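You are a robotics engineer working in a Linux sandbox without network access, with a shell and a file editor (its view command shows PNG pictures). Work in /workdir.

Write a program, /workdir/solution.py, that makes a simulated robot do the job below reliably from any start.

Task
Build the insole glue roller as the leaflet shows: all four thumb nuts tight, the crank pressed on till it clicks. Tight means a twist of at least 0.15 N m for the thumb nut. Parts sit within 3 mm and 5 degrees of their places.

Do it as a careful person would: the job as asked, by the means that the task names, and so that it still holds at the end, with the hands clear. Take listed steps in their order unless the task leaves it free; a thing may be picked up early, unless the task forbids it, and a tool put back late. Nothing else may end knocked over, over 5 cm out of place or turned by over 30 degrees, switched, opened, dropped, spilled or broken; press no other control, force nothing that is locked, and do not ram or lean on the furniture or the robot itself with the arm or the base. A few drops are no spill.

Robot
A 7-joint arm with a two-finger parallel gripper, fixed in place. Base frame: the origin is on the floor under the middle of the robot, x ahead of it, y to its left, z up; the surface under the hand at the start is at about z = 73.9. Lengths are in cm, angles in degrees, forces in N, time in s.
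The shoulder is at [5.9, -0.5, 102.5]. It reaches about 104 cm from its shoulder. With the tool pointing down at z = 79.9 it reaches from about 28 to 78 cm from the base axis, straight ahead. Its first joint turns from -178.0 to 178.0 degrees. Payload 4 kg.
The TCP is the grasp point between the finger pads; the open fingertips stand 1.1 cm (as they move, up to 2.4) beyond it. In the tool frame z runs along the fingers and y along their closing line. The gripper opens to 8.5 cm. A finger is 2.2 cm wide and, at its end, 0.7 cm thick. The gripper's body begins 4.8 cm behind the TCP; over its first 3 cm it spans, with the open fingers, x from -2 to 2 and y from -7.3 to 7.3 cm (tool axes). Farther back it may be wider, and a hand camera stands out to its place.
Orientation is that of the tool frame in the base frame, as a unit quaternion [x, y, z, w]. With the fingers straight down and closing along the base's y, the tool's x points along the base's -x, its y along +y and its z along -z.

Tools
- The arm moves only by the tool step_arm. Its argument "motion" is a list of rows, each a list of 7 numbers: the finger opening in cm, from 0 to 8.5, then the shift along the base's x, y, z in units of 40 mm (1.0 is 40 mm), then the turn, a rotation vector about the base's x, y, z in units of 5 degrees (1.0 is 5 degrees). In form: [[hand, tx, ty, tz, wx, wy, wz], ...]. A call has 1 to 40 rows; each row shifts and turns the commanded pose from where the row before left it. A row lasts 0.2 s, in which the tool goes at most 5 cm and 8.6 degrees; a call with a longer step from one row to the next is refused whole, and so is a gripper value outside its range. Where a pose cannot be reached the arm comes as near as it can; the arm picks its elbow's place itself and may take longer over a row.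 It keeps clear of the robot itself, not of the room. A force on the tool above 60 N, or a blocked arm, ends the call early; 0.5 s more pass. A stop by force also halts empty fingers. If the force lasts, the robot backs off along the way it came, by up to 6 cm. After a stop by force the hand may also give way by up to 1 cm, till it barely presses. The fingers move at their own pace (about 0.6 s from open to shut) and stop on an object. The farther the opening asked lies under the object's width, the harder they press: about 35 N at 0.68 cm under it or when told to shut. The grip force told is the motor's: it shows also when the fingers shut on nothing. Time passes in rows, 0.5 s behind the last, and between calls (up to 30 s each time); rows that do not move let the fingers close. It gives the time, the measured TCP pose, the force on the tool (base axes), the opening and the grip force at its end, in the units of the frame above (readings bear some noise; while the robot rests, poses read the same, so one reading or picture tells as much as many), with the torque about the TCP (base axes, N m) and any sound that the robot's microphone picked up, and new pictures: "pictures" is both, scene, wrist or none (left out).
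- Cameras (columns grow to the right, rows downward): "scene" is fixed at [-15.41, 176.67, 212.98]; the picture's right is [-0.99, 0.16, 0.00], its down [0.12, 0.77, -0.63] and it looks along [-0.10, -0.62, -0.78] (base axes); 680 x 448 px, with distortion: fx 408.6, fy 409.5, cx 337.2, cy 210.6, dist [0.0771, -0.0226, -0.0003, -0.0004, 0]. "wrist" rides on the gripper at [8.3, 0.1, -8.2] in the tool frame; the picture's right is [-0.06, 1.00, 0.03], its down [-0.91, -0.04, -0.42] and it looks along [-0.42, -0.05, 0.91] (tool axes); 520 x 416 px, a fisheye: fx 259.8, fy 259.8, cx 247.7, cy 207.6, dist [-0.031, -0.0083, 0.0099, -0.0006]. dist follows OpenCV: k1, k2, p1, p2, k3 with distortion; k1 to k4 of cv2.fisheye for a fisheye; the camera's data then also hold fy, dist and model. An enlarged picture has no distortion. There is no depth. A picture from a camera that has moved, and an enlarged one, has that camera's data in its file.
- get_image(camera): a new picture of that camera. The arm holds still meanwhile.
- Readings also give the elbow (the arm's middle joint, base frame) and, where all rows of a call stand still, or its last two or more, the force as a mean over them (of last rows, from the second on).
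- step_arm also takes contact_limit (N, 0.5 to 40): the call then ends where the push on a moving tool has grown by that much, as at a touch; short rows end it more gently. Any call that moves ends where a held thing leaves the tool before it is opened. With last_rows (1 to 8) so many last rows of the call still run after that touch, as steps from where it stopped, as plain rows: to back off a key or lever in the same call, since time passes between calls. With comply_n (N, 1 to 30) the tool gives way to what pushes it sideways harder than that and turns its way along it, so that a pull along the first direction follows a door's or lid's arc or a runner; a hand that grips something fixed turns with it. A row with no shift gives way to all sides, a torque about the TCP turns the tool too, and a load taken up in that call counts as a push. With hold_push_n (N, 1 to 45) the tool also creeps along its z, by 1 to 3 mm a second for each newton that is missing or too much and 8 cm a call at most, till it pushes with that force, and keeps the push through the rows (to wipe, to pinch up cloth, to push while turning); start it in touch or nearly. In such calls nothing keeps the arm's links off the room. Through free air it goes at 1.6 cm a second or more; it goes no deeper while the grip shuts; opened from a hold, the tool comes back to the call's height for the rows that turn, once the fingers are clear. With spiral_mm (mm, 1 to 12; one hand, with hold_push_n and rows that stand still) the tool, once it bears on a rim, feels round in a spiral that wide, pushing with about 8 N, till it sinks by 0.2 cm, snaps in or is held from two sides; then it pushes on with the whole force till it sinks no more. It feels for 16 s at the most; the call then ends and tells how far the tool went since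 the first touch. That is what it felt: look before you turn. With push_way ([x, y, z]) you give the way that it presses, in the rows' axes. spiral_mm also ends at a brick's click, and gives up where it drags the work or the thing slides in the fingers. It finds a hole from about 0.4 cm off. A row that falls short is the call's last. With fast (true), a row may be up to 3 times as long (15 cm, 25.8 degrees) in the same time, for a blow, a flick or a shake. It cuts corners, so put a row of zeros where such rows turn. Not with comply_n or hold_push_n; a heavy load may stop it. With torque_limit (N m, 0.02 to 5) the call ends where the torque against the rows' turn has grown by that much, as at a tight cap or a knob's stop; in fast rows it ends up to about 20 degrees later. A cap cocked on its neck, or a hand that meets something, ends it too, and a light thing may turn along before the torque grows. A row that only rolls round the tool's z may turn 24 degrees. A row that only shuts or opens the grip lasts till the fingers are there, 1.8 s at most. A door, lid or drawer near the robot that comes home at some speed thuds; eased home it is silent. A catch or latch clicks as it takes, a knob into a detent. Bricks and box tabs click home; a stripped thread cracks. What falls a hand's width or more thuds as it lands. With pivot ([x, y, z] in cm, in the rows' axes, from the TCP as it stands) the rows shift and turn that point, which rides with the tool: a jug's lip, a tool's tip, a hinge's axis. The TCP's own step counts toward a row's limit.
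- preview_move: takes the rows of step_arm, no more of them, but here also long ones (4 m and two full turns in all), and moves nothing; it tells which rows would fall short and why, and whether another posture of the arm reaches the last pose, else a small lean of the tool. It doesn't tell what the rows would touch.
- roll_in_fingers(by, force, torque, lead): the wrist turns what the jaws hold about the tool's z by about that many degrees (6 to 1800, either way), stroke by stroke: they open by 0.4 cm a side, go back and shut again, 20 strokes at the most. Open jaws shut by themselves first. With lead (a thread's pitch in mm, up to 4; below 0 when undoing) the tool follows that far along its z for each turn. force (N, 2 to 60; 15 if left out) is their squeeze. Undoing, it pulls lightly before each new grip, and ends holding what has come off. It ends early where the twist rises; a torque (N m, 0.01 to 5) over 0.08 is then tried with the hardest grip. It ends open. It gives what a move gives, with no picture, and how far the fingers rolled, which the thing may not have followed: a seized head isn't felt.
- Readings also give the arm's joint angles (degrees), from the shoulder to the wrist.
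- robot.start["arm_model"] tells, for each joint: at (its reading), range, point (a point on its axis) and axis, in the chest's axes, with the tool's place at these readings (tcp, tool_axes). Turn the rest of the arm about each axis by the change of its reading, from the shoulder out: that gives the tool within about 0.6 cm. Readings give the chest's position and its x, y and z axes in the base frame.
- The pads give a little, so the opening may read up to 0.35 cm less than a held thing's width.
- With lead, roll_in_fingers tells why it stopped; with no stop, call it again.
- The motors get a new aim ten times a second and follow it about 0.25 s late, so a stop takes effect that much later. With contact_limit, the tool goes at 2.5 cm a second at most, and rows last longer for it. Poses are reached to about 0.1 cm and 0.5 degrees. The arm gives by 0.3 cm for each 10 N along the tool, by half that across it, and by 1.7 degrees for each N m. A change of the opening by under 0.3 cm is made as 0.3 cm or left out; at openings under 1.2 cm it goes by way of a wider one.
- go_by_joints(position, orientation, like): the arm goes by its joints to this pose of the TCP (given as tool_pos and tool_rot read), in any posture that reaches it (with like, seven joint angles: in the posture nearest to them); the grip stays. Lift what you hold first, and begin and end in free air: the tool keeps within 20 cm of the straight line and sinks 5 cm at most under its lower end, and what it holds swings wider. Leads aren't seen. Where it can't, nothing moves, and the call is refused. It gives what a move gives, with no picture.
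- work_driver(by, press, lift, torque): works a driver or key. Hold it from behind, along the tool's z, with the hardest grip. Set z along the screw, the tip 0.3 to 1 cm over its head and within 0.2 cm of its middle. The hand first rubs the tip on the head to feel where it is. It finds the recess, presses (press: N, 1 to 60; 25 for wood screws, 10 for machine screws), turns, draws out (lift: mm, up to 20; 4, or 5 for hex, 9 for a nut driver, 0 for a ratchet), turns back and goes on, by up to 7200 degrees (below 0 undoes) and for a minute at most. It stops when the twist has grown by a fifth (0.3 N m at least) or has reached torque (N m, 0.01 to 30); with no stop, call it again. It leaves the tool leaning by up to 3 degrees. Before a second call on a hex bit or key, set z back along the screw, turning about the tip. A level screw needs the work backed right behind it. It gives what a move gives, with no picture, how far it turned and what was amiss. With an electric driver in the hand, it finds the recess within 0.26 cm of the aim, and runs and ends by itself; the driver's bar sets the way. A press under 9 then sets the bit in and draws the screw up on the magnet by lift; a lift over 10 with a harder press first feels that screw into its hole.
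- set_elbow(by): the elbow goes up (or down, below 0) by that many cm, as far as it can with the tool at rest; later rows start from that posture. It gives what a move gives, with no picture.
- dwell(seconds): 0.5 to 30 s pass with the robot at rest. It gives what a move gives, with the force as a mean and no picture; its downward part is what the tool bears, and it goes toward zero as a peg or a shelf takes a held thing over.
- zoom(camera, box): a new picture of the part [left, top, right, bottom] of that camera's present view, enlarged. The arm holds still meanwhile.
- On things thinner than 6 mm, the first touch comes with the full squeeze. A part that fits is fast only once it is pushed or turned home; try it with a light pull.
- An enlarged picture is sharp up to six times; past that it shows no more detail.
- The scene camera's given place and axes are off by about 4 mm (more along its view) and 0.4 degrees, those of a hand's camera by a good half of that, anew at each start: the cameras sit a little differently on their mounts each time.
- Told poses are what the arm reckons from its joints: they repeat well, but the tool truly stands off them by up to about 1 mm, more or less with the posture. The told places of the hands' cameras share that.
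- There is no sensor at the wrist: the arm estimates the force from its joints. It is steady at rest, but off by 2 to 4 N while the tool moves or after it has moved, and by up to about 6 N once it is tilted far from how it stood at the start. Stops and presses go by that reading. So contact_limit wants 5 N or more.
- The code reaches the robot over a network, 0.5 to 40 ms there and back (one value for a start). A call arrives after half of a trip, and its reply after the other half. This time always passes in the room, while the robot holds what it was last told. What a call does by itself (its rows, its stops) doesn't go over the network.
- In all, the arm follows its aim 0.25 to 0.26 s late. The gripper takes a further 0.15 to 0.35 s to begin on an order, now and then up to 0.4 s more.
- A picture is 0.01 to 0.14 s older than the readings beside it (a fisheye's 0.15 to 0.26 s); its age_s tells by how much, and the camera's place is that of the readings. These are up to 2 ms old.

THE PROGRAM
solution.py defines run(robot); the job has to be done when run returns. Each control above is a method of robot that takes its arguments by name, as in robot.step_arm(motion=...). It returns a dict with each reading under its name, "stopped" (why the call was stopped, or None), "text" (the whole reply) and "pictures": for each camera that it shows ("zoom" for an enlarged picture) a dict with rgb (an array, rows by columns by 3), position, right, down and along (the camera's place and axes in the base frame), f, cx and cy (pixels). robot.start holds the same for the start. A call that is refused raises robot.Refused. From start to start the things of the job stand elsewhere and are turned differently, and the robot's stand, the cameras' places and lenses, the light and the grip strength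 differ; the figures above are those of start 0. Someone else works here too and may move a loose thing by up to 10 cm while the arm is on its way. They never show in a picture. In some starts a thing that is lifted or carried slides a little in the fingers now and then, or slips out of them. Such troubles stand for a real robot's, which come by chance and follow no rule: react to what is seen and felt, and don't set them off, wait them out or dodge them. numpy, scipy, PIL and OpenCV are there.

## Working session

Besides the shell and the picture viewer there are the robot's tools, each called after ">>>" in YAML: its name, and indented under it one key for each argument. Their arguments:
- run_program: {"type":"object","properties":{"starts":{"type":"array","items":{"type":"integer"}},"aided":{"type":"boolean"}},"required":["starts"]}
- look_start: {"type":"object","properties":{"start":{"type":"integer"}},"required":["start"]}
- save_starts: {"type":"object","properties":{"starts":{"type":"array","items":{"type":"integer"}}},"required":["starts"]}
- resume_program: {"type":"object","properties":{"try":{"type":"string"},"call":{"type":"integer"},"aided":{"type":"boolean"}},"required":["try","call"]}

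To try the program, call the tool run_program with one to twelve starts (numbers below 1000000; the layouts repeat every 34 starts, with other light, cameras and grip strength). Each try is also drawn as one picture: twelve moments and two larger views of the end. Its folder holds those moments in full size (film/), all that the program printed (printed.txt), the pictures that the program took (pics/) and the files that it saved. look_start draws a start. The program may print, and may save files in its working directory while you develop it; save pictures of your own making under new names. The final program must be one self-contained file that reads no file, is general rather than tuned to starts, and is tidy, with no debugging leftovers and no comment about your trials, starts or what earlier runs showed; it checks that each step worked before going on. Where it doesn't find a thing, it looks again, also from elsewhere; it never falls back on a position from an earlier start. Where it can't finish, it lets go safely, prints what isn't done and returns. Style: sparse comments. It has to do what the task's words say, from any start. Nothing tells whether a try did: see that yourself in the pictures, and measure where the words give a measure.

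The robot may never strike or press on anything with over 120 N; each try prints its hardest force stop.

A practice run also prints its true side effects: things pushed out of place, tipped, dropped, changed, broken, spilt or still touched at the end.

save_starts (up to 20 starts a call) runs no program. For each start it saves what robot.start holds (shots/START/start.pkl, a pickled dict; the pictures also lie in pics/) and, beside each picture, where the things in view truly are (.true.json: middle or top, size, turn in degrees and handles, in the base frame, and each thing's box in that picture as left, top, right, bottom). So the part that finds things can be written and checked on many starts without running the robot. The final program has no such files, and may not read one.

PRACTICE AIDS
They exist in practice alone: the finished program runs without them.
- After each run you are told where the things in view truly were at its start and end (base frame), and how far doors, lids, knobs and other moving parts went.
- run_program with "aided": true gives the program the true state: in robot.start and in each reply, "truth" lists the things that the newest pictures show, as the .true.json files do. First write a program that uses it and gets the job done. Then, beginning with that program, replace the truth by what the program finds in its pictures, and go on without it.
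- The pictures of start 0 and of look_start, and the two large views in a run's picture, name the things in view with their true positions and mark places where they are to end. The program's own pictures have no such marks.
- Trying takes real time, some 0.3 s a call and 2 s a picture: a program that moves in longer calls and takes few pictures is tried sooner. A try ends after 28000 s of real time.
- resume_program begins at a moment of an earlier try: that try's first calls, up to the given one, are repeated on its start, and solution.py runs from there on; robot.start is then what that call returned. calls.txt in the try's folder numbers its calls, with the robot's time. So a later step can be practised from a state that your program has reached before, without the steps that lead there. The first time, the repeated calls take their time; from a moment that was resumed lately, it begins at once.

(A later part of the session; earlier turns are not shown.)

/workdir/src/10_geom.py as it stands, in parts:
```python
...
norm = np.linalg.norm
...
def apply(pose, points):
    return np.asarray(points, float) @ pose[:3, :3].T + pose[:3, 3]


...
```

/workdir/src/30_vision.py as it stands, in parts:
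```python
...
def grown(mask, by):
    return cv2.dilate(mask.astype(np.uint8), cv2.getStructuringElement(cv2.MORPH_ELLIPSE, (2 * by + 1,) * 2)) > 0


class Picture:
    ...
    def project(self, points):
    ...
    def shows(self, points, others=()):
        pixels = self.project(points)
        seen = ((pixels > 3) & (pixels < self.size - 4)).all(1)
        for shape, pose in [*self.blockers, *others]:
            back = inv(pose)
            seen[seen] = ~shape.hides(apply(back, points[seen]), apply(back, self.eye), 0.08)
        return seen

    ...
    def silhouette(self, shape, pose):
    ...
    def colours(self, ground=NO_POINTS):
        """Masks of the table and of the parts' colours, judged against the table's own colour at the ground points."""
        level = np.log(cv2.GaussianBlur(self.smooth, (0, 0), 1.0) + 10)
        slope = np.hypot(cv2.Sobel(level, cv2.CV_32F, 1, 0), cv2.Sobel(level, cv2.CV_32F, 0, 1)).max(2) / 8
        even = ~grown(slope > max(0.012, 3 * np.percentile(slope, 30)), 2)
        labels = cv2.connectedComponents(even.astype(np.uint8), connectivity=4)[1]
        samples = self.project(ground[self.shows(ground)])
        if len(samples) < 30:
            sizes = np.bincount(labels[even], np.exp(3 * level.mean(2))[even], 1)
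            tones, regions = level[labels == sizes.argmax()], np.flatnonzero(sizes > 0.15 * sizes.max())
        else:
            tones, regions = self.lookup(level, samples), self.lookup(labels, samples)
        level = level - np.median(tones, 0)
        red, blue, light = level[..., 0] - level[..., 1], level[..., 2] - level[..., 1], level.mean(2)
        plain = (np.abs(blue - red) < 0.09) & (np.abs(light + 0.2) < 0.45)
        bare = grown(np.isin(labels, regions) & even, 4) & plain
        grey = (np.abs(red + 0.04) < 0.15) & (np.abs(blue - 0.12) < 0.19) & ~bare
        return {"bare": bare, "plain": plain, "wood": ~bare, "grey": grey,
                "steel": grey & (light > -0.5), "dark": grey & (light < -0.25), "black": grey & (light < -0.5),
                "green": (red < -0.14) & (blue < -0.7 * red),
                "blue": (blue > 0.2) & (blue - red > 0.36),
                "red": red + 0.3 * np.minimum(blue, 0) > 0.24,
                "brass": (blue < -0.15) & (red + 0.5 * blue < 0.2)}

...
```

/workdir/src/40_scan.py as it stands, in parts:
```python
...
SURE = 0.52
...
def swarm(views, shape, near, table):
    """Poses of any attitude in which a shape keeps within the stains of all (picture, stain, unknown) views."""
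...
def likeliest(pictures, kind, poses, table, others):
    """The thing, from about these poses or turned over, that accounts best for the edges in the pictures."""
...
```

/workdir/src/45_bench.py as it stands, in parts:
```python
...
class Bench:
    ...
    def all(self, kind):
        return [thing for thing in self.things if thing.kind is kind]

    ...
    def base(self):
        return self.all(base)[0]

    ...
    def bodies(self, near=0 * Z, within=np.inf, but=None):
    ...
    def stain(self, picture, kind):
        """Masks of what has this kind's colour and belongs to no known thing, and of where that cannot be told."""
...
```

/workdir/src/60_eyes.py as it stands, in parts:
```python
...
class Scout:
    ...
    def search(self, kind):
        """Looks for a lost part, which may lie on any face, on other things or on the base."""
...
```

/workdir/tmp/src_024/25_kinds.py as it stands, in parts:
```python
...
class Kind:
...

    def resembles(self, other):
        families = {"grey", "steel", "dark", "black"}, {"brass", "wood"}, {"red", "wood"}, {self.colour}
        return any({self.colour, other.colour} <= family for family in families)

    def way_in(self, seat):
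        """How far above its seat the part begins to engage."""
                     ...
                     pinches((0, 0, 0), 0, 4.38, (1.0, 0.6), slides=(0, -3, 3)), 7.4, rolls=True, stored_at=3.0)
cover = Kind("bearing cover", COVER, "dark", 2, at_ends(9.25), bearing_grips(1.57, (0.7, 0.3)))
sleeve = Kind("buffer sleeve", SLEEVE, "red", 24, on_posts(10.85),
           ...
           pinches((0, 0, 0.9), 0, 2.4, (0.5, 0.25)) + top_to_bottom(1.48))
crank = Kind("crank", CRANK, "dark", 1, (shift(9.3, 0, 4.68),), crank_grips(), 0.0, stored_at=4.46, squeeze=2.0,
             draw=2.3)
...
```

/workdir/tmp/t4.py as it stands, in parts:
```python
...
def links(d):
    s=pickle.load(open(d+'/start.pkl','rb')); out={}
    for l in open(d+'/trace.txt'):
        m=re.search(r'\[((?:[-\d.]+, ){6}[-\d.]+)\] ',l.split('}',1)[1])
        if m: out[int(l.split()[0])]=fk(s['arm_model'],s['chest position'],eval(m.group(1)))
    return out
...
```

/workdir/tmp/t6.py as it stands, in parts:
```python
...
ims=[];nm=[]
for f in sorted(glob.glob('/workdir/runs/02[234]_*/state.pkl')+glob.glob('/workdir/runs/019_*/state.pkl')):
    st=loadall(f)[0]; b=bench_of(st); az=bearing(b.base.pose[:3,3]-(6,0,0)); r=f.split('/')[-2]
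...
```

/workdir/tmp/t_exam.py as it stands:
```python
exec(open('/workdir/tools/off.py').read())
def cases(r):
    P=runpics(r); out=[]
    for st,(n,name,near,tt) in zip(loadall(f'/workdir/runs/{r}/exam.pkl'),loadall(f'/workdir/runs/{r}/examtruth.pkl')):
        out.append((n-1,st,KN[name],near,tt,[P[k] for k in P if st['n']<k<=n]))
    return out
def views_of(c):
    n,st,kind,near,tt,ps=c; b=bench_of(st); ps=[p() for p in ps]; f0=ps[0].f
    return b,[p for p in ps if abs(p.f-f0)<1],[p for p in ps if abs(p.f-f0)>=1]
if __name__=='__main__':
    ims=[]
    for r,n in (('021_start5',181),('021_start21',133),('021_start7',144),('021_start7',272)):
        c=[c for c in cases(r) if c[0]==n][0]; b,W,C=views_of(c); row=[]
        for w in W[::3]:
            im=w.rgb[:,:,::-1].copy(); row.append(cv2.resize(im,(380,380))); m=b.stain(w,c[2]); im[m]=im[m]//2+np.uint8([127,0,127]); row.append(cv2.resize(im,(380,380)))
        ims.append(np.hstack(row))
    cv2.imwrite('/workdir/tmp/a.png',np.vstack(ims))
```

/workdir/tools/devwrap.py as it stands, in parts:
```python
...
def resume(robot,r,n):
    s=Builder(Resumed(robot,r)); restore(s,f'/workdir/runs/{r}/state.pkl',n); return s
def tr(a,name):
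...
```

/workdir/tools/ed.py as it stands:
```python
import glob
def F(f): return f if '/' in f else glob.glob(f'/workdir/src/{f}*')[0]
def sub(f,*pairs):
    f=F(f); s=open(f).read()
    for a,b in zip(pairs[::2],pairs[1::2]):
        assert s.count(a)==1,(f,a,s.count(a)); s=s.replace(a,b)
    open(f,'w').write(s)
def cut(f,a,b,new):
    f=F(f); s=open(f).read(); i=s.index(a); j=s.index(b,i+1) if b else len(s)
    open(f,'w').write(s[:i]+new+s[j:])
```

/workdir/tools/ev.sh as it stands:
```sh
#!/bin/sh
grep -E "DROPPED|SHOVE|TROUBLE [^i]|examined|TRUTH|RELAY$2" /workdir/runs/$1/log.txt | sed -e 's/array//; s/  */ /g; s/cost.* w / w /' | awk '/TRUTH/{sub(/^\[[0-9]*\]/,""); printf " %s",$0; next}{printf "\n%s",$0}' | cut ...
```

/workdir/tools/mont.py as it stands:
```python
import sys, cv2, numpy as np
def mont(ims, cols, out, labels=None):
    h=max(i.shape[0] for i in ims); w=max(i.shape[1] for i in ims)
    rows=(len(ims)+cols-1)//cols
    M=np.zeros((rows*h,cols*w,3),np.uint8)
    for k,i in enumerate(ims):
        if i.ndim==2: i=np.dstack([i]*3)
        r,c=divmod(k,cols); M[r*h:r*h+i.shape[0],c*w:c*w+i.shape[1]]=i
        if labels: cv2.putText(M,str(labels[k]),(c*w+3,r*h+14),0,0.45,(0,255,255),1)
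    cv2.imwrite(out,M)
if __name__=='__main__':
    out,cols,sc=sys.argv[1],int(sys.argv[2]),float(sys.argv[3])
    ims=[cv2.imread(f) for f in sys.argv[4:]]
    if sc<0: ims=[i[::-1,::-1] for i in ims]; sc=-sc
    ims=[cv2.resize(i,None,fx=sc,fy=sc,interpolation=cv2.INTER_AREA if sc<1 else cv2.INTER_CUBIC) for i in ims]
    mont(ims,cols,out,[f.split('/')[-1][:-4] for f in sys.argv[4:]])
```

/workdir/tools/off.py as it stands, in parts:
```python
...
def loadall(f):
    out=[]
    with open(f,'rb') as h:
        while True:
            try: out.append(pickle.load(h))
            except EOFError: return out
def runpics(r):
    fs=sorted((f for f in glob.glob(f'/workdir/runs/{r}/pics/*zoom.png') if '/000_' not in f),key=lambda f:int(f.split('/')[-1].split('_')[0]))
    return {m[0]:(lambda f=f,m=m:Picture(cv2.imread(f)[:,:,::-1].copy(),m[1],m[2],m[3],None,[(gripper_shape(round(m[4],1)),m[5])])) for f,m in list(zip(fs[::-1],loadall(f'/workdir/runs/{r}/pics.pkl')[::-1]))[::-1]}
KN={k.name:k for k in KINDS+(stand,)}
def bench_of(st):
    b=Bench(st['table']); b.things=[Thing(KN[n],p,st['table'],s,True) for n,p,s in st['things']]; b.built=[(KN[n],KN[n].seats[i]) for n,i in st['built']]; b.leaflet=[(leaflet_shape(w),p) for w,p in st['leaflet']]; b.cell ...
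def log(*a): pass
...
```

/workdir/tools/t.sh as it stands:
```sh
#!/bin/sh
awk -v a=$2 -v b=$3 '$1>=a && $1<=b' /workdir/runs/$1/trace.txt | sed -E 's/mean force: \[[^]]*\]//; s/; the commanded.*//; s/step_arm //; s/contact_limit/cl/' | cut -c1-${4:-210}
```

```bash
cd /workdir; n=$(grep -n "rubber roller direct" runs/025_start1285/log.txt | tail -1 | cut -d: -f1); sed -n "$((n+6)),$((n+85))p" runs/025_start1285/log.txt | grep -v "inhand\|identify.*\[\] " | cut -c1-170
```

```text
[547]   examined bearing cover [ 24.93 -38.3   74.24] 4 [ 24.88 -38.26  74.24] 0.0 0.96
[548]   TRUTH (array([ 24.9, -38.2,  74.2]), -79.0, 0) cpu 2.66
[548] bearing cover direct cost 1.2 0.13 1.9 w 7.58 tilt 0.0 0.0 drop 0.6
[561]   left 0.62 want 0.6 entry 6.38 [ 1.6 -1.3 -0.5]
[566]   seen [ 0.   -0.01 -0.09 -0.1 ] [1.03 0.98]
[566] SNAP 1173.6
[566] bearing cover direct cost 1.2 0.19 2.1 w 7.58 tilt 0.0 0.0 drop 0.6
[577] DROPPED bearing cover  [ 33.89 -29.37   5.48] 
[577] TROUBLE injected drop
[583]   identify [ 17.74 -19.19] [('bearing cover', 0.83)]  13.8
[595]   examined bearing cover [ 27.29 -36.57  74.24] 4 [ 27.18 -36.51  74.24] 0.0 0.98
[596]   TRUTH (array([ 27.2, -36.5,  74.2]), -58.0, 0) cpu 2.83
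[596] bearing cover direct cost 1.2 0.19 2.11 w 7.58 tilt 0.0 0.0 drop 0.6
[609]   left 0.66 want 0.6 entry 6.38 [-0.1  0.6  0.2]
[614]   seen [-0.    0.01 -0.1  -0.02] [1.04 0.99]
[614] SNAP 1282.6
[624]   TRUTH (array([ 39.4, -41.2,  74.4]), -1.0, 0) cpu 0.29
[624] buffer sleeve direct cost 0.0 0.17 0.59 w 1.8 tilt 0.0 0.0 drop 0
[635] DROPPED buffer sleeve  [ 35.87 -51.97  11.83] 
[635] TROUBLE injected drop
[642]   identify [ 34.93 -29.06] [('buffer sleeve', 0.92)]  0.22
[654]   examined buffer sleeve [ 34.77 -29.11  74.35] 4 [ 34.78 -28.99  74.36] 90.0 0.95
[655]   TRUTH (array([ 34.8, -29. ,  74.2]), -168.0, 90) cpu 3.91
[655] buffer sleeve direct cost 0.0 0.33 0.59 w 1.8 tilt 0.0 0.0 drop 0
[668]   left -0.12 want 0 entry 4.78 [ 1.8 -0.2  0.7]
[673]   seen [0.   0.02 0.05 0.  ] [1.05 1.  ]
[673] SNAP 1404.2
[673] buffer sleeve direct cost 0.0 1.95 0.59 w 1.8 tilt 0.0 0.0 drop 0
[682]   identify [ 29.17 -57.06] [('buffer sleeve', 0.96)]  0.19
[695]   examined buffer sleeve [ 29.31 -56.76  74.42] 4 [ 29.31 -56.76  74.42] 0.0 0.98
[696]   TRUTH (array([ 29.3, -56.7,  74.4]), 131.0, 0) cpu 2.82
[696] buffer sleeve direct cost 0.0 0.16 0.59 w 1.8 tilt 0.0 0.0 drop 0
[710]   left 2.96 want 0 entry 4.78 [ 1.8 -0.3  0.1]
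[716]   left -0.08 want 0 entry 4.78 [1.3 0.5 4.1]
[721]   seen [ 0.01 -0.02  0.02 -0.  ] [1.04 0.99]
[721] SNAP 1517.4
[721] buffer sleeve direct cost 0.0 0.18 0.76 w 1.8 tilt 0.0 0.0 drop 0
[734]   left -0.0 want 0 entry 4.78 [0.2 0.3 4. ]
[739]   seen [ 0.    0.   -0.02  0.  ] [1.04 0.99]
[739] SNAP 1558.2
[739] buffer sleeve direct cost 3.5 1.12 3.16 w 1.8 tilt 30.0 60.0 drop 0
[754]   left 3.5 want 0 entry 4.78 [-0.4 -0.9  0.6]
[757]   SLID [ 1.41 -0.01 -0.7 ] -21.69
[757] TROUBLE the buffer sleeve has slid too far in the fingers
[779]   examined buffer sleeve [ 37.   -21.    74.35] 4 [ 36.57 -20.82  74.36] 90.0 0.96
[780]   TRUTH (array([ 36.6, -20.8,  74.2]), -120.0, 90) cpu 3.27
[780] buffer sleeve direct cost 3.0 1.66 2.71 w 1.8 tilt 45.0 45.0 drop 0
[796]   left 3.14 want 0 entry 4.78 [-0.1 -2.1 -0.2]
[799]   SLID [-2.58  0.    1.69] 0.0
[801]   left -0.16 want 0 entry 4.78 [ 0.4 -2.2 -0.9]
[806]   seen [ 0.    0.01  3.3  -0.  ] [0.4  0.43]
[806] TROUBLE the buffer sleeve does not sit on its seat
[821]   examined buffer sleeve [41.73 -4.86 87.66] 4 [41.52 -6.31 85.2 ] 103.53 0.73
[822]   TRUTH (array([41.5, -6.2, 85.1]), 172.0, 90) cpu 3.3
[822] buffer sleeve RELAY cost 3.0 4.25 1.73 w 1.8 tilt 58.84 45.0 drop 0
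[826] buffer sleeve RELAY cost 3.5 3.72 2.24 w 1.8 tilt 44.0 60.0 drop 0
```

```bash
cd /workdir && awk -F'[][]' '$2>=826' runs/025_start1285/log.txt | grep -v "identify.*\[\] \|rolled\|push" | cut -c1-170 | head -60
```

```text
[826] buffer sleeve RELAY cost 3.5 3.72 2.24 w 1.8 tilt 44.0 60.0 drop 0
[837]   inhand [ 0.68 -0.01 -0.53] [ 0.09 12.26  0.02] [0.5  0.59] 1.77 19.5
[838] TROUBLE stopped in row 23: the held thing left the tool; the commanded pose is now the measured one
[839]   inhand [ 1.52 -0.01  1.33] [ -0.   -28.13  -0.  ] [0.06 0.18] 1.48 0.1
[845]   identify [ 18.15 -10.73] [('buffer sleeve', 0.84)]  3.92
[857]   examined buffer sleeve [ 47.43 -20.03  74.35] 4 [ 47.4  -20.01  74.36] 90.0 0.97
[858]   TRUTH (array([ 47.4, -20. ,  74.2]), 25.0, 90) cpu 3.52
[858] buffer sleeve direct cost 3.0 2.35 2.38 w 1.8 tilt 45.0 45.0 drop 0
[868]   inhand [ 0.15 -0.   -0.14] [-0.12  4.84 -0.01] [1.02 0.97] 1.57 3.9
[870]   inhand [-0.07 -0.01  0.16] [-0.05  0.63  0.  ] [0.99 0.97] 1.57 3.4
[872]   left -0.28 want 0 entry 4.78 [ 0.4 -0.7  0.1]
[877]   seen [-0.    0.    3.28  0.  ] [0.16 0.2 ]
[877] TROUBLE the buffer sleeve does not sit on its seat
[894]   examined buffer sleeve [41.73 -4.86 87.66] 4 [41.76 -4.8  83.66] 173.51 0.96
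[895]   TRUTH (array([41.8, -4.9, 83.6]), -47.0, 180) cpu 3.29
[895] SNAP 1938.3
[895] top bridge direct cost 0.0 0.43 0.13 w 2.4 tilt 0.0 0.0 drop 0
[904]   inhand [-0.05 -0.01  0.03] [-0.07 -0.2   0.09] [0.95 0.89] 2.41 42.7
[906]   inhand [-0.02  0.    0.05] [-0.06 -0.09  0.03] [0.93 0.87] 2.41 43.8
[908]   left -0.05 want 0 entry 2.81 [-0.1  0.6  3.5]
[913]   seen [ 0.07  0.   -0.16  0.2 ] [0.66 0.62]
[913] TROUBLE the top bridge does not sit on its seat
[929]   examined top bridge [49.03 -8.72 88.17] 4 [50.09 -8.93 85.66] 69.04 0.0
[930]   TRUTH (array([49. , -8.7, 86. ]), -9.0, 6) cpu 5.51
[950]   examined top bridge [49.93 -9.48 81.87] 4 [49.02 -8.73 86.01] 5.89 0.8
[951]   TRUTH (array([49. , -8.7, 86. ]), -9.0, 6) cpu 6.26
[951] SNAP 2037.8
[966]   examined thumb nut [ 60.67 -39.72  74.2 ] 4 [ 60.7  -39.73  74.2 ] 0.0 0.98
[967]   TRUTH (array([ 49.4, -34.4,  74.1]), 140.0, 0) cpu 3.14
[967] thumb nut direct cost 0.0 0.08 0.62 w 2.4 tilt 0.0 0.0 drop 0
[976]   inhand [ 0.11  0.01 -0.01] [-0.13 -0.72 -0.  ] [1.03 0.97] 2.44 42.5
[978]   inhand [ 0.09  0.02 -0.  ] [-0.05 -0.63 -0.  ] [1.03 0.97] 2.44 42.9
[980]   left 0.96 want 0.75 entry 1.83 [1.1 0.7 0.4]
[985]   seen [-0.   -0.03  0.86 -0.  ] [0.7  0.97]
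[987]   seen [-0.01 -0.03  0.86  0.  ] [0.72 0.97]
[992] SNAP 2126.7
[992] thumb nut direct cost 0.0 0.27 0.63 w 2.4 tilt 0.0 0.0 drop 0
[1001]   inhand [ 0.04  0.03 -0.07] [-0.02 -0.37  0.  ] [1.03 0.97] 2.49 43.3
[1003]   inhand [-0.    0.01 -0.07] [-0.07 -0.53 -0.  ] [1.03 0.97] 2.49 43.2
[1005]   left 0.91 want 0.75 entry 1.83 [ 1.5  0.2 -0.1]
[1010]   seen [-0.02 -0.02  0.83  0.  ] [0.74 0.97]
[1012]   seen [-0.02 -0.02  0.84 -0.  ] [0.74 0.98]
[1017] SNAP 2179.7
[1017] thumb nut direct cost 0.0 0.28 0.76 w 2.4 tilt 0.0 0.0 drop 0
[1026]   inhand [ 0.05  0.01 -0.06] [-0.05 -0.12  0.  ] [1.03 0.97] 2.49 42.8
[1028]   inhand [ 0.05  0.03 -0.08] [-0.08 -0.58  0.  ] [1.03 0.97] 2.49 43.3
[1030]   left 0.9 want 0.75 entry 1.83 [ 0.5 -0.6  2.7]
[1035]   seen [-0.02 -0.02  0.85 -0.  ] [0.88 0.98]
[1037]   seen [-0.02 -0.02  0.84 -0.  ] [0.74 0.98]
[1042] SNAP 2231.1
[1042] thumb nut direct cost 0.0 0.37 0.77 w 2.4 tilt 0.0 0.0 drop 0
[1051]   inhand [ 0.02  0.02 -0.08] [-0.06 -0.53 -0.  ] [1.03 0.97] 2.32 34.3
[1053]   inhand [ 0.03  0.01 -0.04] [-0.01 -1.14 -0.  ] [1.03 0.97] 2.32 34.1
[1055]   left 0.88 want 0.75 entry 1.83 [0.5 1.9 1.8]
[1060]   seen [-0.01 -0.04  0.85 -0.  ] [0.83 0.98]
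[1062]   seen [-0.01 -0.04  0.86 -0.  ] [0.75 0.98]
[1067] SNAP 2284.0
[1067] crank direct cost 0.92 1.12 3.75 w 2.2 tilt 31.47 31.47 drop 0
[1077]   inhand [-0.1   0.03  0.13] [-0.76  0.62  0.06] [0.76 0.7 ] 2.23 43.6
[1081]   inhand [-0.1   0.01  0.09] [-0.44  0.41  0.04] [0.81 0.75] 2.23 43.3
```

View /workdir/runs/025_start1285/film.png

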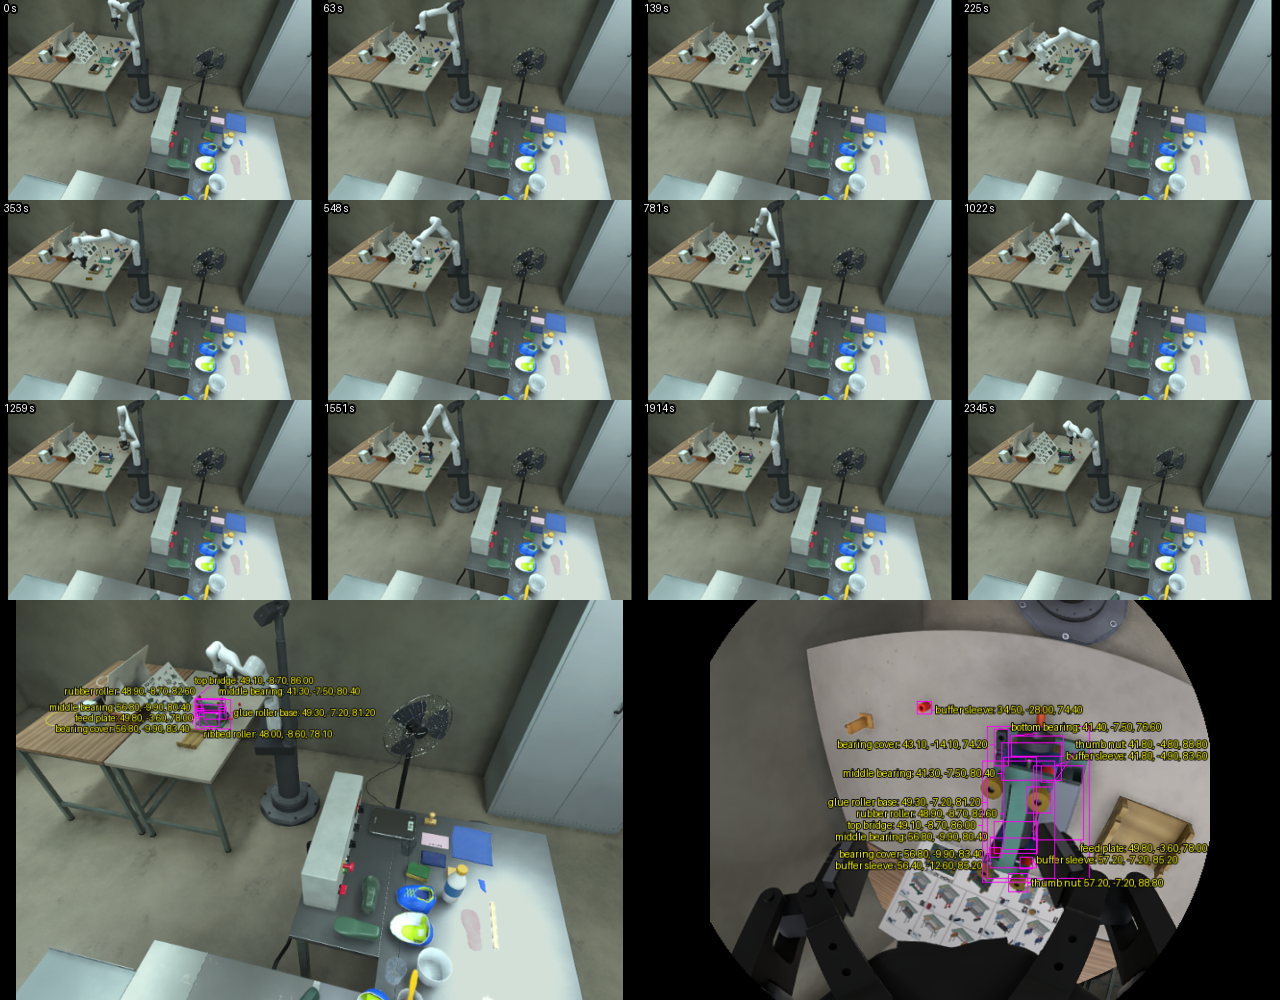

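```bash
cd /workdir && cat > tmp/t8.py <<'E'
exec(open('/workdir/tools/off.py').read())
r=sys.argv[1]; P=runpics(r); ns=[n for n in P if int(sys.argv[2])<=n<=int(sys.argv[3])]; s=int(sys.argv[4])
mont([cv2.resize(P[n]().rgb[:,:,::-1],None,fx=s/max(P[n]().size),fy=s/max(P[n]().size),interpolation=cv2.INTER_AREA) for n in ns],1500//s,'/workdir/tmp/a.png',ns)
E
cp tmp/t8.py tools/p.py; python tools/p.py 025_start1285 820 843 300; sh tools/t.sh 025_start1285 826 842
```

```text
827 9 {} 1795.2 [41.48, -4.17, 113.81] [0.3, -2.1, 0.3] [0.17, 0.04, 0.07] 8.47 0.1 [168.6, -26.2, 120.3, 97.9, 59.5, 117.5, 32.0] 
828 go_by_joints 0 {'position': [41.48, -4.17, 113.81], 'orientation': [0.649, 0.581, -0.318, 0.373], 'like': [32.591308770245156, 30.0, 0.0, 80.0, 0.0, 60.0, 31.806453993909884]} 1800.9 [41.44, -4.14, 113.75] 
829 14 {} 1804.2 [41.63, -4.68, 93.03] [-0.1, -2.3, 0.2] [0.13, -0.03, 0.11] 8.47 0.1 [43.8, 29.8, 26.6, 112.8, 32.2, 61.6, 40.0] 
831 5 {} 1805.8 [41.63, -4.56, 93.01] [0.1, -2.1, 0.5] [0.14, -0.01, 0.04] 8.47 0.0 [43.9, 29.8, 26.5, 112.7, 32.2, 61.7, 39.9] 
833 5 {} 1807.4 [41.33, -4.5, 93.66] [0.6, -2.0, 0.6] [0.15, -0.05, -0.02] 2.96 0.0 [44.7, 27.7, 26.4, 114.3, 33.5, 61.0, 39.9] 
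834 24 {'cl': 8} 1812.7 [41.53, -4.47, 86.51] [0.2, -2.0, -0.3] [0.13, -0.03, 0.14] 2.96 0.1 [43.3, 37.2, 25.2, 117.3, 34.2, 50.3, 33.5] 
835 4 {} 1815.6 [41.55, -4.5, 86.51] [-1.5, -1.1, -0.4] [-0.05, -0.19, 0.14] 1.8 8.7 [43.0, 37.3, 25.1, 117.0, 34.0, 50.6, 33.8]  | stopped in row 4: the held thing left the tool
836 4 {} 1817.0 [41.53, -4.5, 86.51] [-1.4, -1.4, -0.5] [-0.05, -0.16, 0.13] 1.77 19.5 [43.0, 37.3, 25.1, 117.1, 34.0, 50.6, 33.8] 
838 32 {} 1822.1 [37.96, -19.08, 80.36] [2.6, 0.3, -1.4] [0.01, 0.3, 0.12] 1.48 0.1 [-48.2, 45.5, 13.5, 108.2, -46.4, 64.2, 159.0] heard: thud, thud, thud | stopped in row 23: the held thing left the tool
840 5 {} 1824.1 [37.97, -19.07, 80.38] [2.8, 0.3, -1.4] [0.02, 0.31, 0.14] 2.55 0.0 [-48.2, 45.4, 13.5, 108.2, -46.4, 64.1, 158.9] 
841 5 {} 1825.6 [37.95, -19.06, 81.86] [1.8, -0.1, -0.4] [0.02, 0.23, -0.06] 2.55 0.3 [-48.0, 43.5, 13.8, 108.2, -45.4, 65.5, 157.4] 
842 8 {} 1827.8 [37.97, -19.1, 93.43] [2.5, 0.0, -1.1] [0.02, 0.31, 0.04] 2.55 0.1 [-45.9, 30.6, 16.6, 103.5, -39.3, 78.7, 145.3] 
```

View /workdir/tmp/a.png

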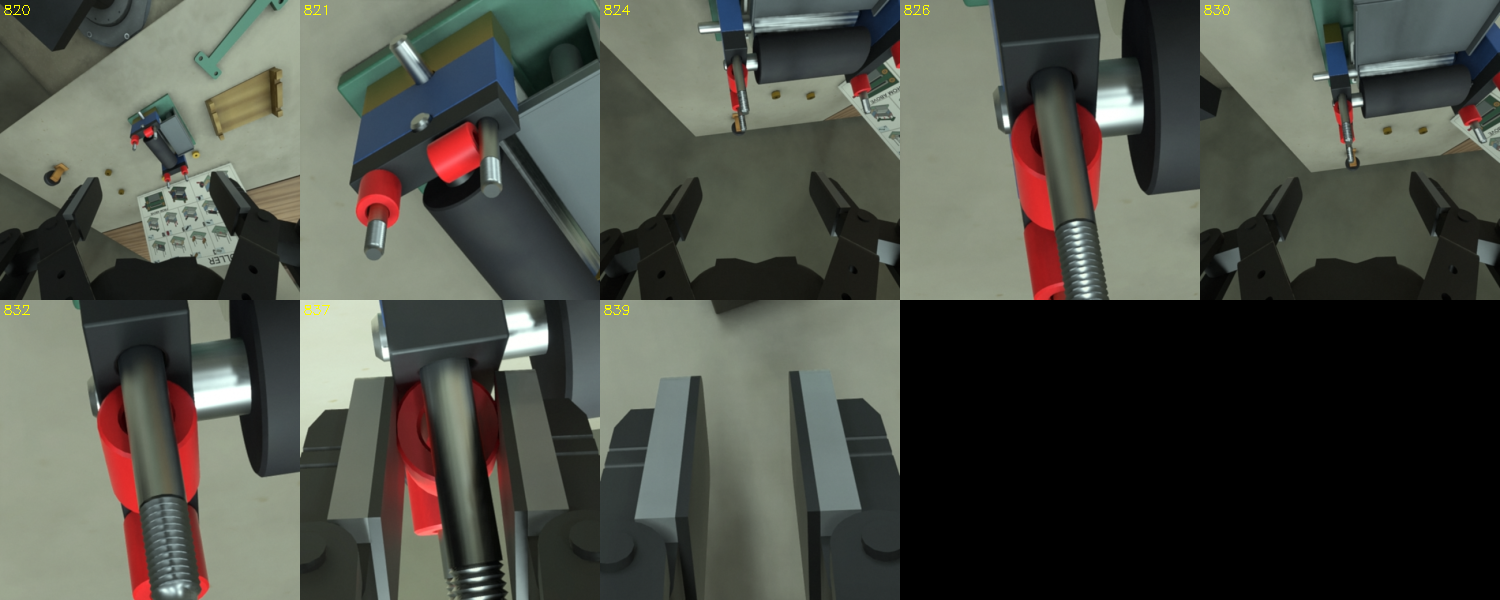

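```bash
cd /workdir; sh tools/ev.sh 025_start1165 | tail -n 9; echo; echo; sh tools/ev.sh 025_start1247 | awk '/DROPPED bearing cover/{f=1} f' | head -12; cat > tmp/t11.py <<'E'
exec(open('/workdir/tools/off.py').read())
import re
tot=0; S=Counter()
for d in sorted(glob.glob('/workdir/runs/02[1-9]_*')+glob.glob('/workdir/runs/019_*')):
    if not glob.glob(d+'/state.pkl'): continue
    b=bench_of(loadall(d+'/state.pkl')[0]); T={int(l.split()[0]):l for l in open(d+'/trace.txt')}; cur=None; out=[]
    for l in open(d+'/log.txt'):
        n=int(l[1:l.index(']')])
        if ' direct ' in l or ' RELAY ' in l: cur=l.split('] ')[1].split(' direct')[0].split(' RELAY')[0]; tilt=float(l.split('tilt')[1].split()[1]); k=0
        if ' left ' in l and 'want' in l:
            if k==0: tot+=1
            v=l.split(); bad=float(v[2])>float(v[4])+.9
            S[cur[:9] if cur=='buffer sleeve' else 'other','tilted' if tilt>25 else 'upright',min(k,1),bad]+=1; k+=1
        if 'TROUBLE' in l and 'left the tool' in l:
            p=np.array(eval(re.search(r'\[[-\d., ]+\]',T[n].split('}',1)[1]).group(0))); out.append('%s d%.0f h%.0f'%(cur[:9],norm((p-b.base.centre)[:2]),p[2]-b.table))
    if out: print(d.split('/')[-1],out)
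print(tot); print(sorted(S.items()))
E
python tmp/t11.py
```

```text
[581] examined bearing cover [38.89 53.91 75.91] 3 [37.98 53.31 74.67] 60.56 0.0  TRUTH (([40.7, 35.2, 81.9]), 92.0, 0) cpu 2.78
[596] examined bearing cover [37.77 35.13 82.64] 4 [38.58 33.8 78.76] 75.77 0.0  TRUTH (([40.7, 35.2, 81.9]), 92.0, 0) cpu 3.5
[611] examined bearing cover [50.69 37.91 82.64] 4 [41.01 35.45 81.39] 10.31 0.49  TRUTH (([48.5, 32.5, 84.2]), 115.0, 0) cpu 3.38
[627] examined bearing cover [43.46 30.48 82.64] 4 [38.51 35.57 76.27] 26.39 0.0  TRUTH (([40.7, 35.2, 81.9]), 92.0, 0) cpu 3.36
[642] examined bearing cover [38.93 50.63 82.64] 4 [42.45 45.48 78.05] 90.96 0.0  TRUTH (([40.7, 35.2, 81.9]), 92.0, 0) cpu 3.17
[662] examined bearing cover [49.8 26.49 82.64] 4 [50.06 30.1 75.3 ] 112.79 0.0  TRUTH (([48.5, 32.5, 84.2]), 115.0, 0) cpu 3.7
[679] examined bearing cover [89.98 41.79 75.12] 2 [88.97 40.49 78.11] 83.17 0.44  TRUTH (([48.5, 32.5, 84.2]), 115.0, 0) cpu 1.75
[680] SHOVE [89.98 41.79 75.12]
[680] TROUBLE the bearing cover cannot be got at


[457] DROPPED bearing cover [35.15 55.9 20.61] on base
[476] examined bearing cover [19.93 32.7 74.75] 4 [10.62 32.84 92.52] 65.22 0.0  TRUTH (([41.7, 49.9, 82.3]), -170.0, 77) cpu 2.38
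[492] examined bearing cover [43.77 50.49 81.46] 4 [46.35 51.1 76.43] 104.03 0.0  TRUTH (([41.7, 49.9, 82.3]), -170.0, 77) cpu 3.56
[507] examined bearing cover [28.49 65.01 81.46] 4 [40.02 59.07 78.08] 103.87 0.0  TRUTH (([41.7, 49.9, 82.3]), -170.0, 77) cpu 2.3
[523] examined bearing cover [19.52 35.53 76.87] 4 [31.91 33.9 98.17] 90.11 0.0  TRUTH (([41.7, 49.9, 82.3]), -170.0, 77) cpu 2.48
[541] examined bearing cover [56.16 49.08 73.86] 4 [56.19 48.9 73.86] 180.0 0.82  TRUTH (([56.2, 48.9, 73.8]), -111.0, 0) cpu 3.06
[564] examined bearing cover [49.58 51.24 81.49] 4 [47.63 51.6 73.86] 0.0 0.0  TRUTH (([41.7, 49.9, 82.3]), -170.0, 77) cpu 3.45
[578] examined bearing cover [35. 24.67 74.76] 4 [29.34 35.86 89.36] 112.33 0.0  TRUTH (([41.7, 49.9, 82.3]), -170.0, 77) cpu 2.44
[593] examined bearing cover [29.15 62.37 81.49] 4 [34.3 53.61 86.3 ] 82.76 0.27  TRUTH (([41.7, 49.9, 82.3]), -170.0, 77) cpu 2.87
[610] examined bearing cover [21.54 31.67 74.75] 4 [26.15 38.69 92.59] 71.06 0.0  TRUTH (([41.7, 49.9, 82.3]), -170.0, 77) cpu 2.07
[626] examined bearing cover [43.79 51.06 81.47] 4 [47.35 50.74 77.49] 92.14 0.0  TRUTH (([41.7, 49.9, 82.3]), -170.0, 77) cpu 3.62
[642] examined bearing cover [38.87 48.12 73.97] 4 [41.25 51.2 84.44] 130.47 0.17  TRUTH (([41.7, 49.9, 82.3]), -170.0, 77) cpu 3.23Traceback (most recent call last):
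  File "/workdir/tmp/t11.py", line 9, in <module>
    if ' direct ' in l or ' RELAY ' in l: cur=l.split('] ')[1].split(' direct')[0].split(' RELAY')[0]; tilt=float(l.split('tilt')[1].split()[1]); k=0
                                                                                                            ~~~~~^^^^^^^^^^^^^^^^^^^^^^^^^^^^^^^
ValueError: could not convert string to float: 'drop'
```

```bash
cd /workdir && sed -i "s/tilt=float(l.split('tilt')\[1\].split()\[1\])/tilt=float(l.split('tilt')[1].split('drop')[0].split()[-1])/" tmp/t11.py; python tmp/t11.py; grep -h "DROPPED bearing cover" runs/025_start1165/log.txt; cat tmp/t_exam2.py; cat > tmp/t12.py <<'E'
exec(open('/workdir/tools/off.py').read())
ims=[];nm=[]
for a in sys.argv[1].split(','):
    r,n=a.split(':'); n=int(n); ex=[e for e in loadall(f'/workdir/runs/{r}/exam.pkl') if e['n']<n][-1]; b=bench_of(ex); P=runpics(r)
    _,kn,near,tt=[e for e in loadall(f'/workdir/runs/{r}/examtruth.pkl') if e[0]>=n][0]
    for k in P:
        if ex['n']<k<=n and k-1 not in P:
            p=P[k](); st,un=b.stain(p,KN[kn]); im=p.rgb[:,:,::-1].copy(); im[st&grown(~st,1)]=(0,0,255); c=np.rint(p.project(near)).astype(int)
            ims.append(cv2.resize(cv2.getRectSubPix(im,(250,250),tuple(map(float,c))),None,fx=1.5,fy=1.5)); nm.append(k)
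mont(ims,4,'/workdir/tmp/a.png',nm)
E
python tmp/t12.py 025_start1165:596,025_start1247:492
```

```text
019_start1 ['feed plat d11 h24']
019_start23 ['thumb nut d17 h12', 'thumb nut d19 h18', 'thumb nut d23 h18']
019_start27 ['bottom be d27 h16', 'thumb nut d31 h20']
022_start1 ['buffer sl d19 h7']
022_start6 ['buffer sl d23 h7']
023_start114 ['thumb nut d22 h7']
023_start149 ['bottom be d19 h12', 'bottom be d52 h9', 'buffer sl d33 h7']
023_start221 ['top bridg d23 h8', 'thumb nut d17 h11']
023_start480 ['bottom be d15 h12']
024_start510 ['glue trou d4 h20', 'bottom be d22 h12', 'buffer sl d28 h7', 'thumb nut d27 h7', 'thumb nut d17 h7']
024_start547 ['bottom be d16 h12', 'top bridg d21 h16']
024_start694 ['glue trou d14 h12', 'thumb nut d45 h7']
024_start802 ['top bridg d15 h12']
024_start917 ['bottom be d36 h12', 'feed plat d25 h13']
025_start1075 ['thumb nut d23 h7']
025_start1146 ['thumb nut d23 h7', 'thumb nut d12 h20']
025_start1165 ['glue trou d55 h10']
025_start1200 ['buffer sl d19 h7', 'thumb nut d27 h7']
025_start1285 ['bottom be d43 h12', 'bottom be d26 h13', 'bottom be d52 h12', 'bottom be d32 h11', 'buffer sl d16 h7']
025_start917 ['feed plat d26 h14']
915
[(('buffer sl', 'tilted', 0, False), 8), (('buffer sl', 'tilted', 0, True), 9), (('buffer sl', 'tilted', 1, False), 5), (('buffer sl', 'tilted', 1, True), 22), (('buffer sl', 'upright', 0, False), 150), (('buffer sl', 'upright', 0, True), 29), (('buffer sl', 'upright', 1, False), 24), (('buffer sl', 'upright', 1, True), 6), (('other', 'tilted', 0, False), 45), (('other', 'tilted', 0, True), 9), (('other', 'tilted', 1, False), 9), (('other', 'tilted', 1, True), 16), (('other', 'upright', 0, False), 660), (('other', 'upright', 0, True), 5), (('other', 'upright', 1, False), 4), (('other', 'upright', 1, True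), 9)]
[341] DROPPED bearing cover  [41.91 44.07 19.11] on base
exec(open('/workdir/tmp/t_exam.py').read().split("if __name__")[0])
ims=[]
for a in sys.argv[1:]:
  r,ns=a.split(':'); cs=cases(r.replace('_','_start'))
  for n in map(int,ns.split(',')):
    c=[c for c in cs if c[0]==n][0]; b,W,C=views_of(c); kind,near=c[2:4]
    th=likeliest(C,kind,swarm([(w,*b.stain(w,kind)) for w in W],kind.shape,near,b.table),b.table,b.bodies(near,16))
    print(r,n,kind.name,th.centre,th.pose[2,:3],round(th.score,2),c[4])
    ims+=[cv2.resize(draw(p,[(kind.shape,th.pose)]),(300,300),interpolation=cv2.INTER_AREA) for p in (C[0],C[2%len(C)])]
while len(ims)%4: ims.append(ims[0]*0)
cv2.imwrite('/workdir/tmp/a.png',np.vstack([np.hstack(ims[i:i+4]) for i in range(0,len(ims),4)]))
```

View /workdir/tmp/a.png

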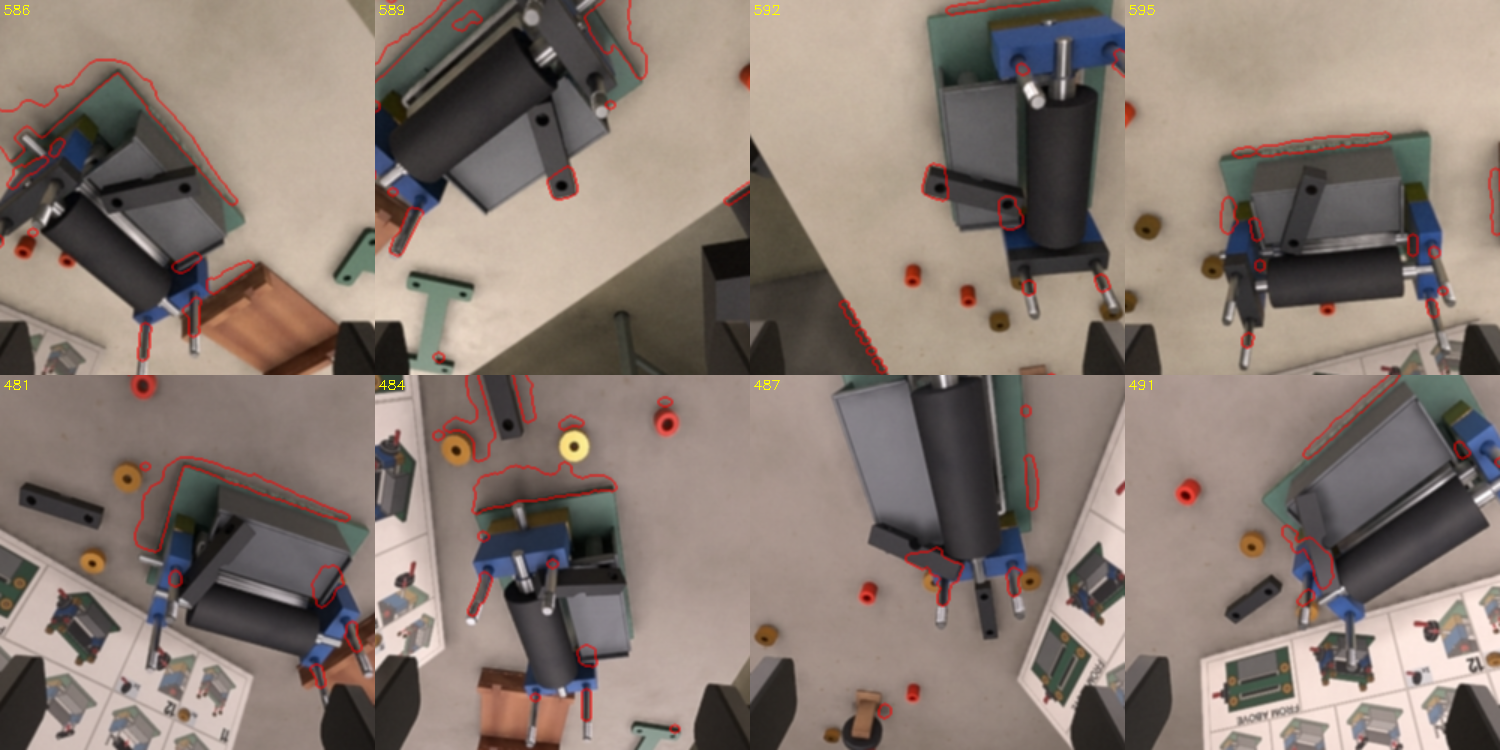

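```bash
cd /workdir && cat tmp/t_exam.py; cat > tmp/t13.py <<'E'
exec(open('/workdir/tools/off.py').read())
R={}
for f in sorted(glob.glob('/workdir/runs/02[2345]_*/state.pkl')):
    r=f.split('/')[-2]
    if r=='024_start730': continue
    st=loadall(f)[0]; b=bench_of(st); P=runpics(r); meta={m[0]:m for m in loadall(f'/workdir/runs/{r}/pics.pkl')}
    for n in P:
        if not 20<n<st['n'] or meta[n][2]<330: continue
        p=P[n]()
        for t in b.things:
            if t.kind in (cover,crank,feed_plate) and p.shows(t.hull).all():
                if not hasattr(p,'c'): p.c=p.colours(b.ground); lv=np.log(p.smooth+10); p.lv=lv-np.median(lv[p.c['bare']],0) if p.c['bare'].any() else None
                if p.lv is None: continue
                m=p.silhouette(t.kind.shape,t.pose); l=p.lv[m].mean(1); g=p.c['grey'][m]
                R.setdefault(t.kind.name,[]).append([(g&(l<th)).mean() for th in (-.25,-.4,-.5,-.6)])
for k,v in R.items(): print(k,len(v)); print(np.percentile(v,[0,2,10,50,90,100],axis=0).T)
E
python tmp/t13.py
```

```text
exec(open('/workdir/tools/off.py').read())
def cases(r):
    P=runpics(r); out=[]
    for st,(n,name,near,tt) in zip(loadall(f'/workdir/runs/{r}/exam.pkl'),loadall(f'/workdir/runs/{r}/examtruth.pkl')):
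        out.append((n-1,st,KN[name],near,tt,[P[k] for k in P if st['n']<k<=n]))
    return out
def views_of(c):
    n,st,kind,near,tt,ps=c; b=bench_of(st); ps=[p() for p in ps]; f0=ps[0].f
    return b,[p for p in ps if abs(p.f-f0)<1],[p for p in ps if abs(p.f-f0)>=1]
if __name__=='__main__':
    ims=[]
    for r,n in (('021_start5',181),('021_start21',133),('021_start7',144),('021_start7',272)):
        c=[c for c in cases(r) if c[0]==n][0]; b,W,C=views_of(c); row=[]
        for w in W[::3]:
            im=w.rgb[:,:,::-1].copy(); row.append(cv2.resize(im,(380,380))); m=b.stain(w,c[2]); im[m]=im[m]//2+np.uint8([127,0,127]); row.append(cv2.resize(im,(380,380)))
        ims.append(np.hstack(row))
    cv2.imwrite('/workdir/tmp/a.png',np.vstack(ims))
feed plate 33
[[0.05 0.06 0.09 0.21 0.98 1.  ]
 [0.02 0.02 0.04 0.11 0.34 0.8 ]
 [0.   0.01 0.02 0.06 0.19 0.3 ]
 [0.   0.   0.01 0.03 0.12 0.26]]
bearing cover 87
[[0.39 0.78 0.98 1.   1.   1.  ]
 [0.28 0.75 0.95 0.99 1.   1.  ]
 [0.13 0.56 0.91 0.97 0.99 1.  ]
 [0.01 0.29 0.87 0.96 0.97 0.99]]
crank 39
[[0.64 0.66 0.68 0.7  0.75 0.77]
 [0.63 0.65 0.67 0.69 0.75 0.76]
 [0.63 0.64 0.66 0.68 0.74 0.75]
 [0.62 0.63 0.65 0.67 0.73 0.74]]
```

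```bash
cd /workdir && cat > tmp/t14.py <<'E'
exec(open('/workdir/tmp/t_exam.py').read().split("if __name__")[0])
ok=tot=0
for f in sorted(glob.glob('/workdir/runs/02[145]_*/examtruth.pkl'))[int(sys.argv[1])::2]:
    r=f.split('/')[-2]; k=0
    for c in cases(r):
        kind,near,tt=c[2:5]
        if kind not in (cover,crank) or not tt or norm((tt[0]-near)[:2])>6: continue
        k+=1
        if k>6: break
        b,W,C=views_of(c)
        if len(C)<2 or any(norm(apply(p,s.centre)-tt[0])<.5 for s,p in b.bodies()): continue
        th=likeliest(C,kind,swarm([(w,*b.stain(w,kind)) for w in W],kind.shape,near,b.table),b.table,b.bodies(near,16))
        e=norm(th.centre-tt[0]); good=e<.7 and th.score>SURE; ok+=good; tot+=1
        if not good or '1165' in r or '1247' in r: print(r[2:],c[0],kind.name[-5:],'e%.1f s%.2f'%(e,th.score),end=' | ')
print(ok,tot)
E
export OMP_NUM_THREADS=1 OPENBLAS_NUM_THREADS=1; (python tmp/t14.py 0 & python tmp/t14.py 1 > tmp/o1.txt; wait; cat tmp/o1.txt)
PYTHONPATH=tools python - <<'E'
from ed import *
sub('25','COVER, "dark"','COVER, "black"','CRANK, "dark"','CRANK, "black"','''    def resembles(self, other):
        families = {"grey", "steel", "dark", "black"}, {"brass", "wood"}, {"red", "wood"}, {self.colour}
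        return any({self.colour, other.colour} <= family for family in families)
''','''    def resembles(self, other):
        """Whether the other kind shows in this one's colour mask."""
        also = {"grey": ["steel", "black"], "steel": ["grey"], "black": ["steel"], "brass": ["wood"], "red": ["wood"]}
        return other.colour in [self.colour] + also.get(self.colour, [])
''')
sub('30','"dark": grey & (light < -0.25), ','')
E
echo; (python tmp/t14.py 0 & python tmp/t14.py 1 > tmp/o1.txt; wait; cat tmp/o1.txt)
```

```text
15 15
5_start1165 393 cover e4.1 s0.00 | 5_start1165 430 cover e4.0 s0.00 | 5_start1165 461 cover e3.9 s0.00 | 5_start1165 476 cover e4.5 s0.00 | 5_start1165 596 cover e4.0 s0.00 | 5_start1247 492 cover e7.6 s0.00 | 5_start1247 626 cover e7.5 s0.00 | 5_start1247 642 cover e2.5 s0.17 | 5_start1247 677 cover e9.2 s0.00 | 5_start1247 784 cover e3.2 s0.00 | 22 32

4_start654 672 crank e3.5 s0.52 | 5_start619 611 crank e3.6 s0.62 | 13 15
5_start1165 393 cover e1.6 s0.46 | 5_start1165 430 cover e0.6 s0.51 | 5_start1165 461 cover e2.7 s0.00 | 5_start1165 476 cover e1.0 s0.48 | 5_start1165 596 cover e0.0 s0.94 | 5_start1247 492 cover e4.7 s0.00 | 5_start1247 626 cover e1.6 s0.00 | 5_start1247 642 cover e2.2 s0.00 | 5_start1247 677 cover e2.0 s0.00 | 5_start1247 784 cover e5.1 s0.00 | 23 32
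```

```bash
cd /workdir && cat > tmp/t15.py <<'E'
exec(open('/workdir/tmp/t_exam.py').read().split("if __name__")[0])
ims=[]
for a in sys.argv[1:]:
    r,n=a.split(':'); c=[c for c in cases(r.replace('_','_start')) if c[0]==int(n)][0]; b,W,C=views_of(c); kind,near,tt=c[2:5]
    V=[(w,*b.stain(w,kind)) for w in W]; S=swarm(V,kind.shape,near,b.table)
    print(a,np.array([norm(apply(s,kind.shape.centre)-tt[0]) for s in S]).round(1))
    for w,st,un in V:
        im=w.rgb[:,:,::-1].copy(); im[un&~st]=im[un&~st]//2+np.uint8([100,0,0]); im[st&grown(~st,1)]=(0,0,255); m=w.silhouette(kind.shape,S[0]); im[m&grown(~m,1)]=(0,255,255)
        ims.append(cv2.resize(cv2.getRectSubPix(im,(200,170),tuple(map(float,w.project(tt[0])))),None,fx=1.5,fy=1.5))
    while len(ims)%4: ims.append(ims[0]*0)
mont(ims,4,'/workdir/tmp/a.png')
E
python tmp/t15.py 025_1165:393 025_1247:626 025_619:611
```

```text
025_1165:393 [2.2 2.1 2.1 2.3 2.  2.2 2.  2.  2.3 2.1 2.2 2.2 2.5 2.2 2.2 2.1]
025_1247:626 [2.2 2.2 2.1 2.4 2.3 2.1 1.9 2.2 2.1 2.  2.4 2.  2.3 2.2 2.  2.4]
025_619:611 [3.4 3.5 3.3 3.5 3.3 0.4 0.5 2.9 3.1 2.9 2.7 2.9 3.3 3.  2.8 0.5]
```

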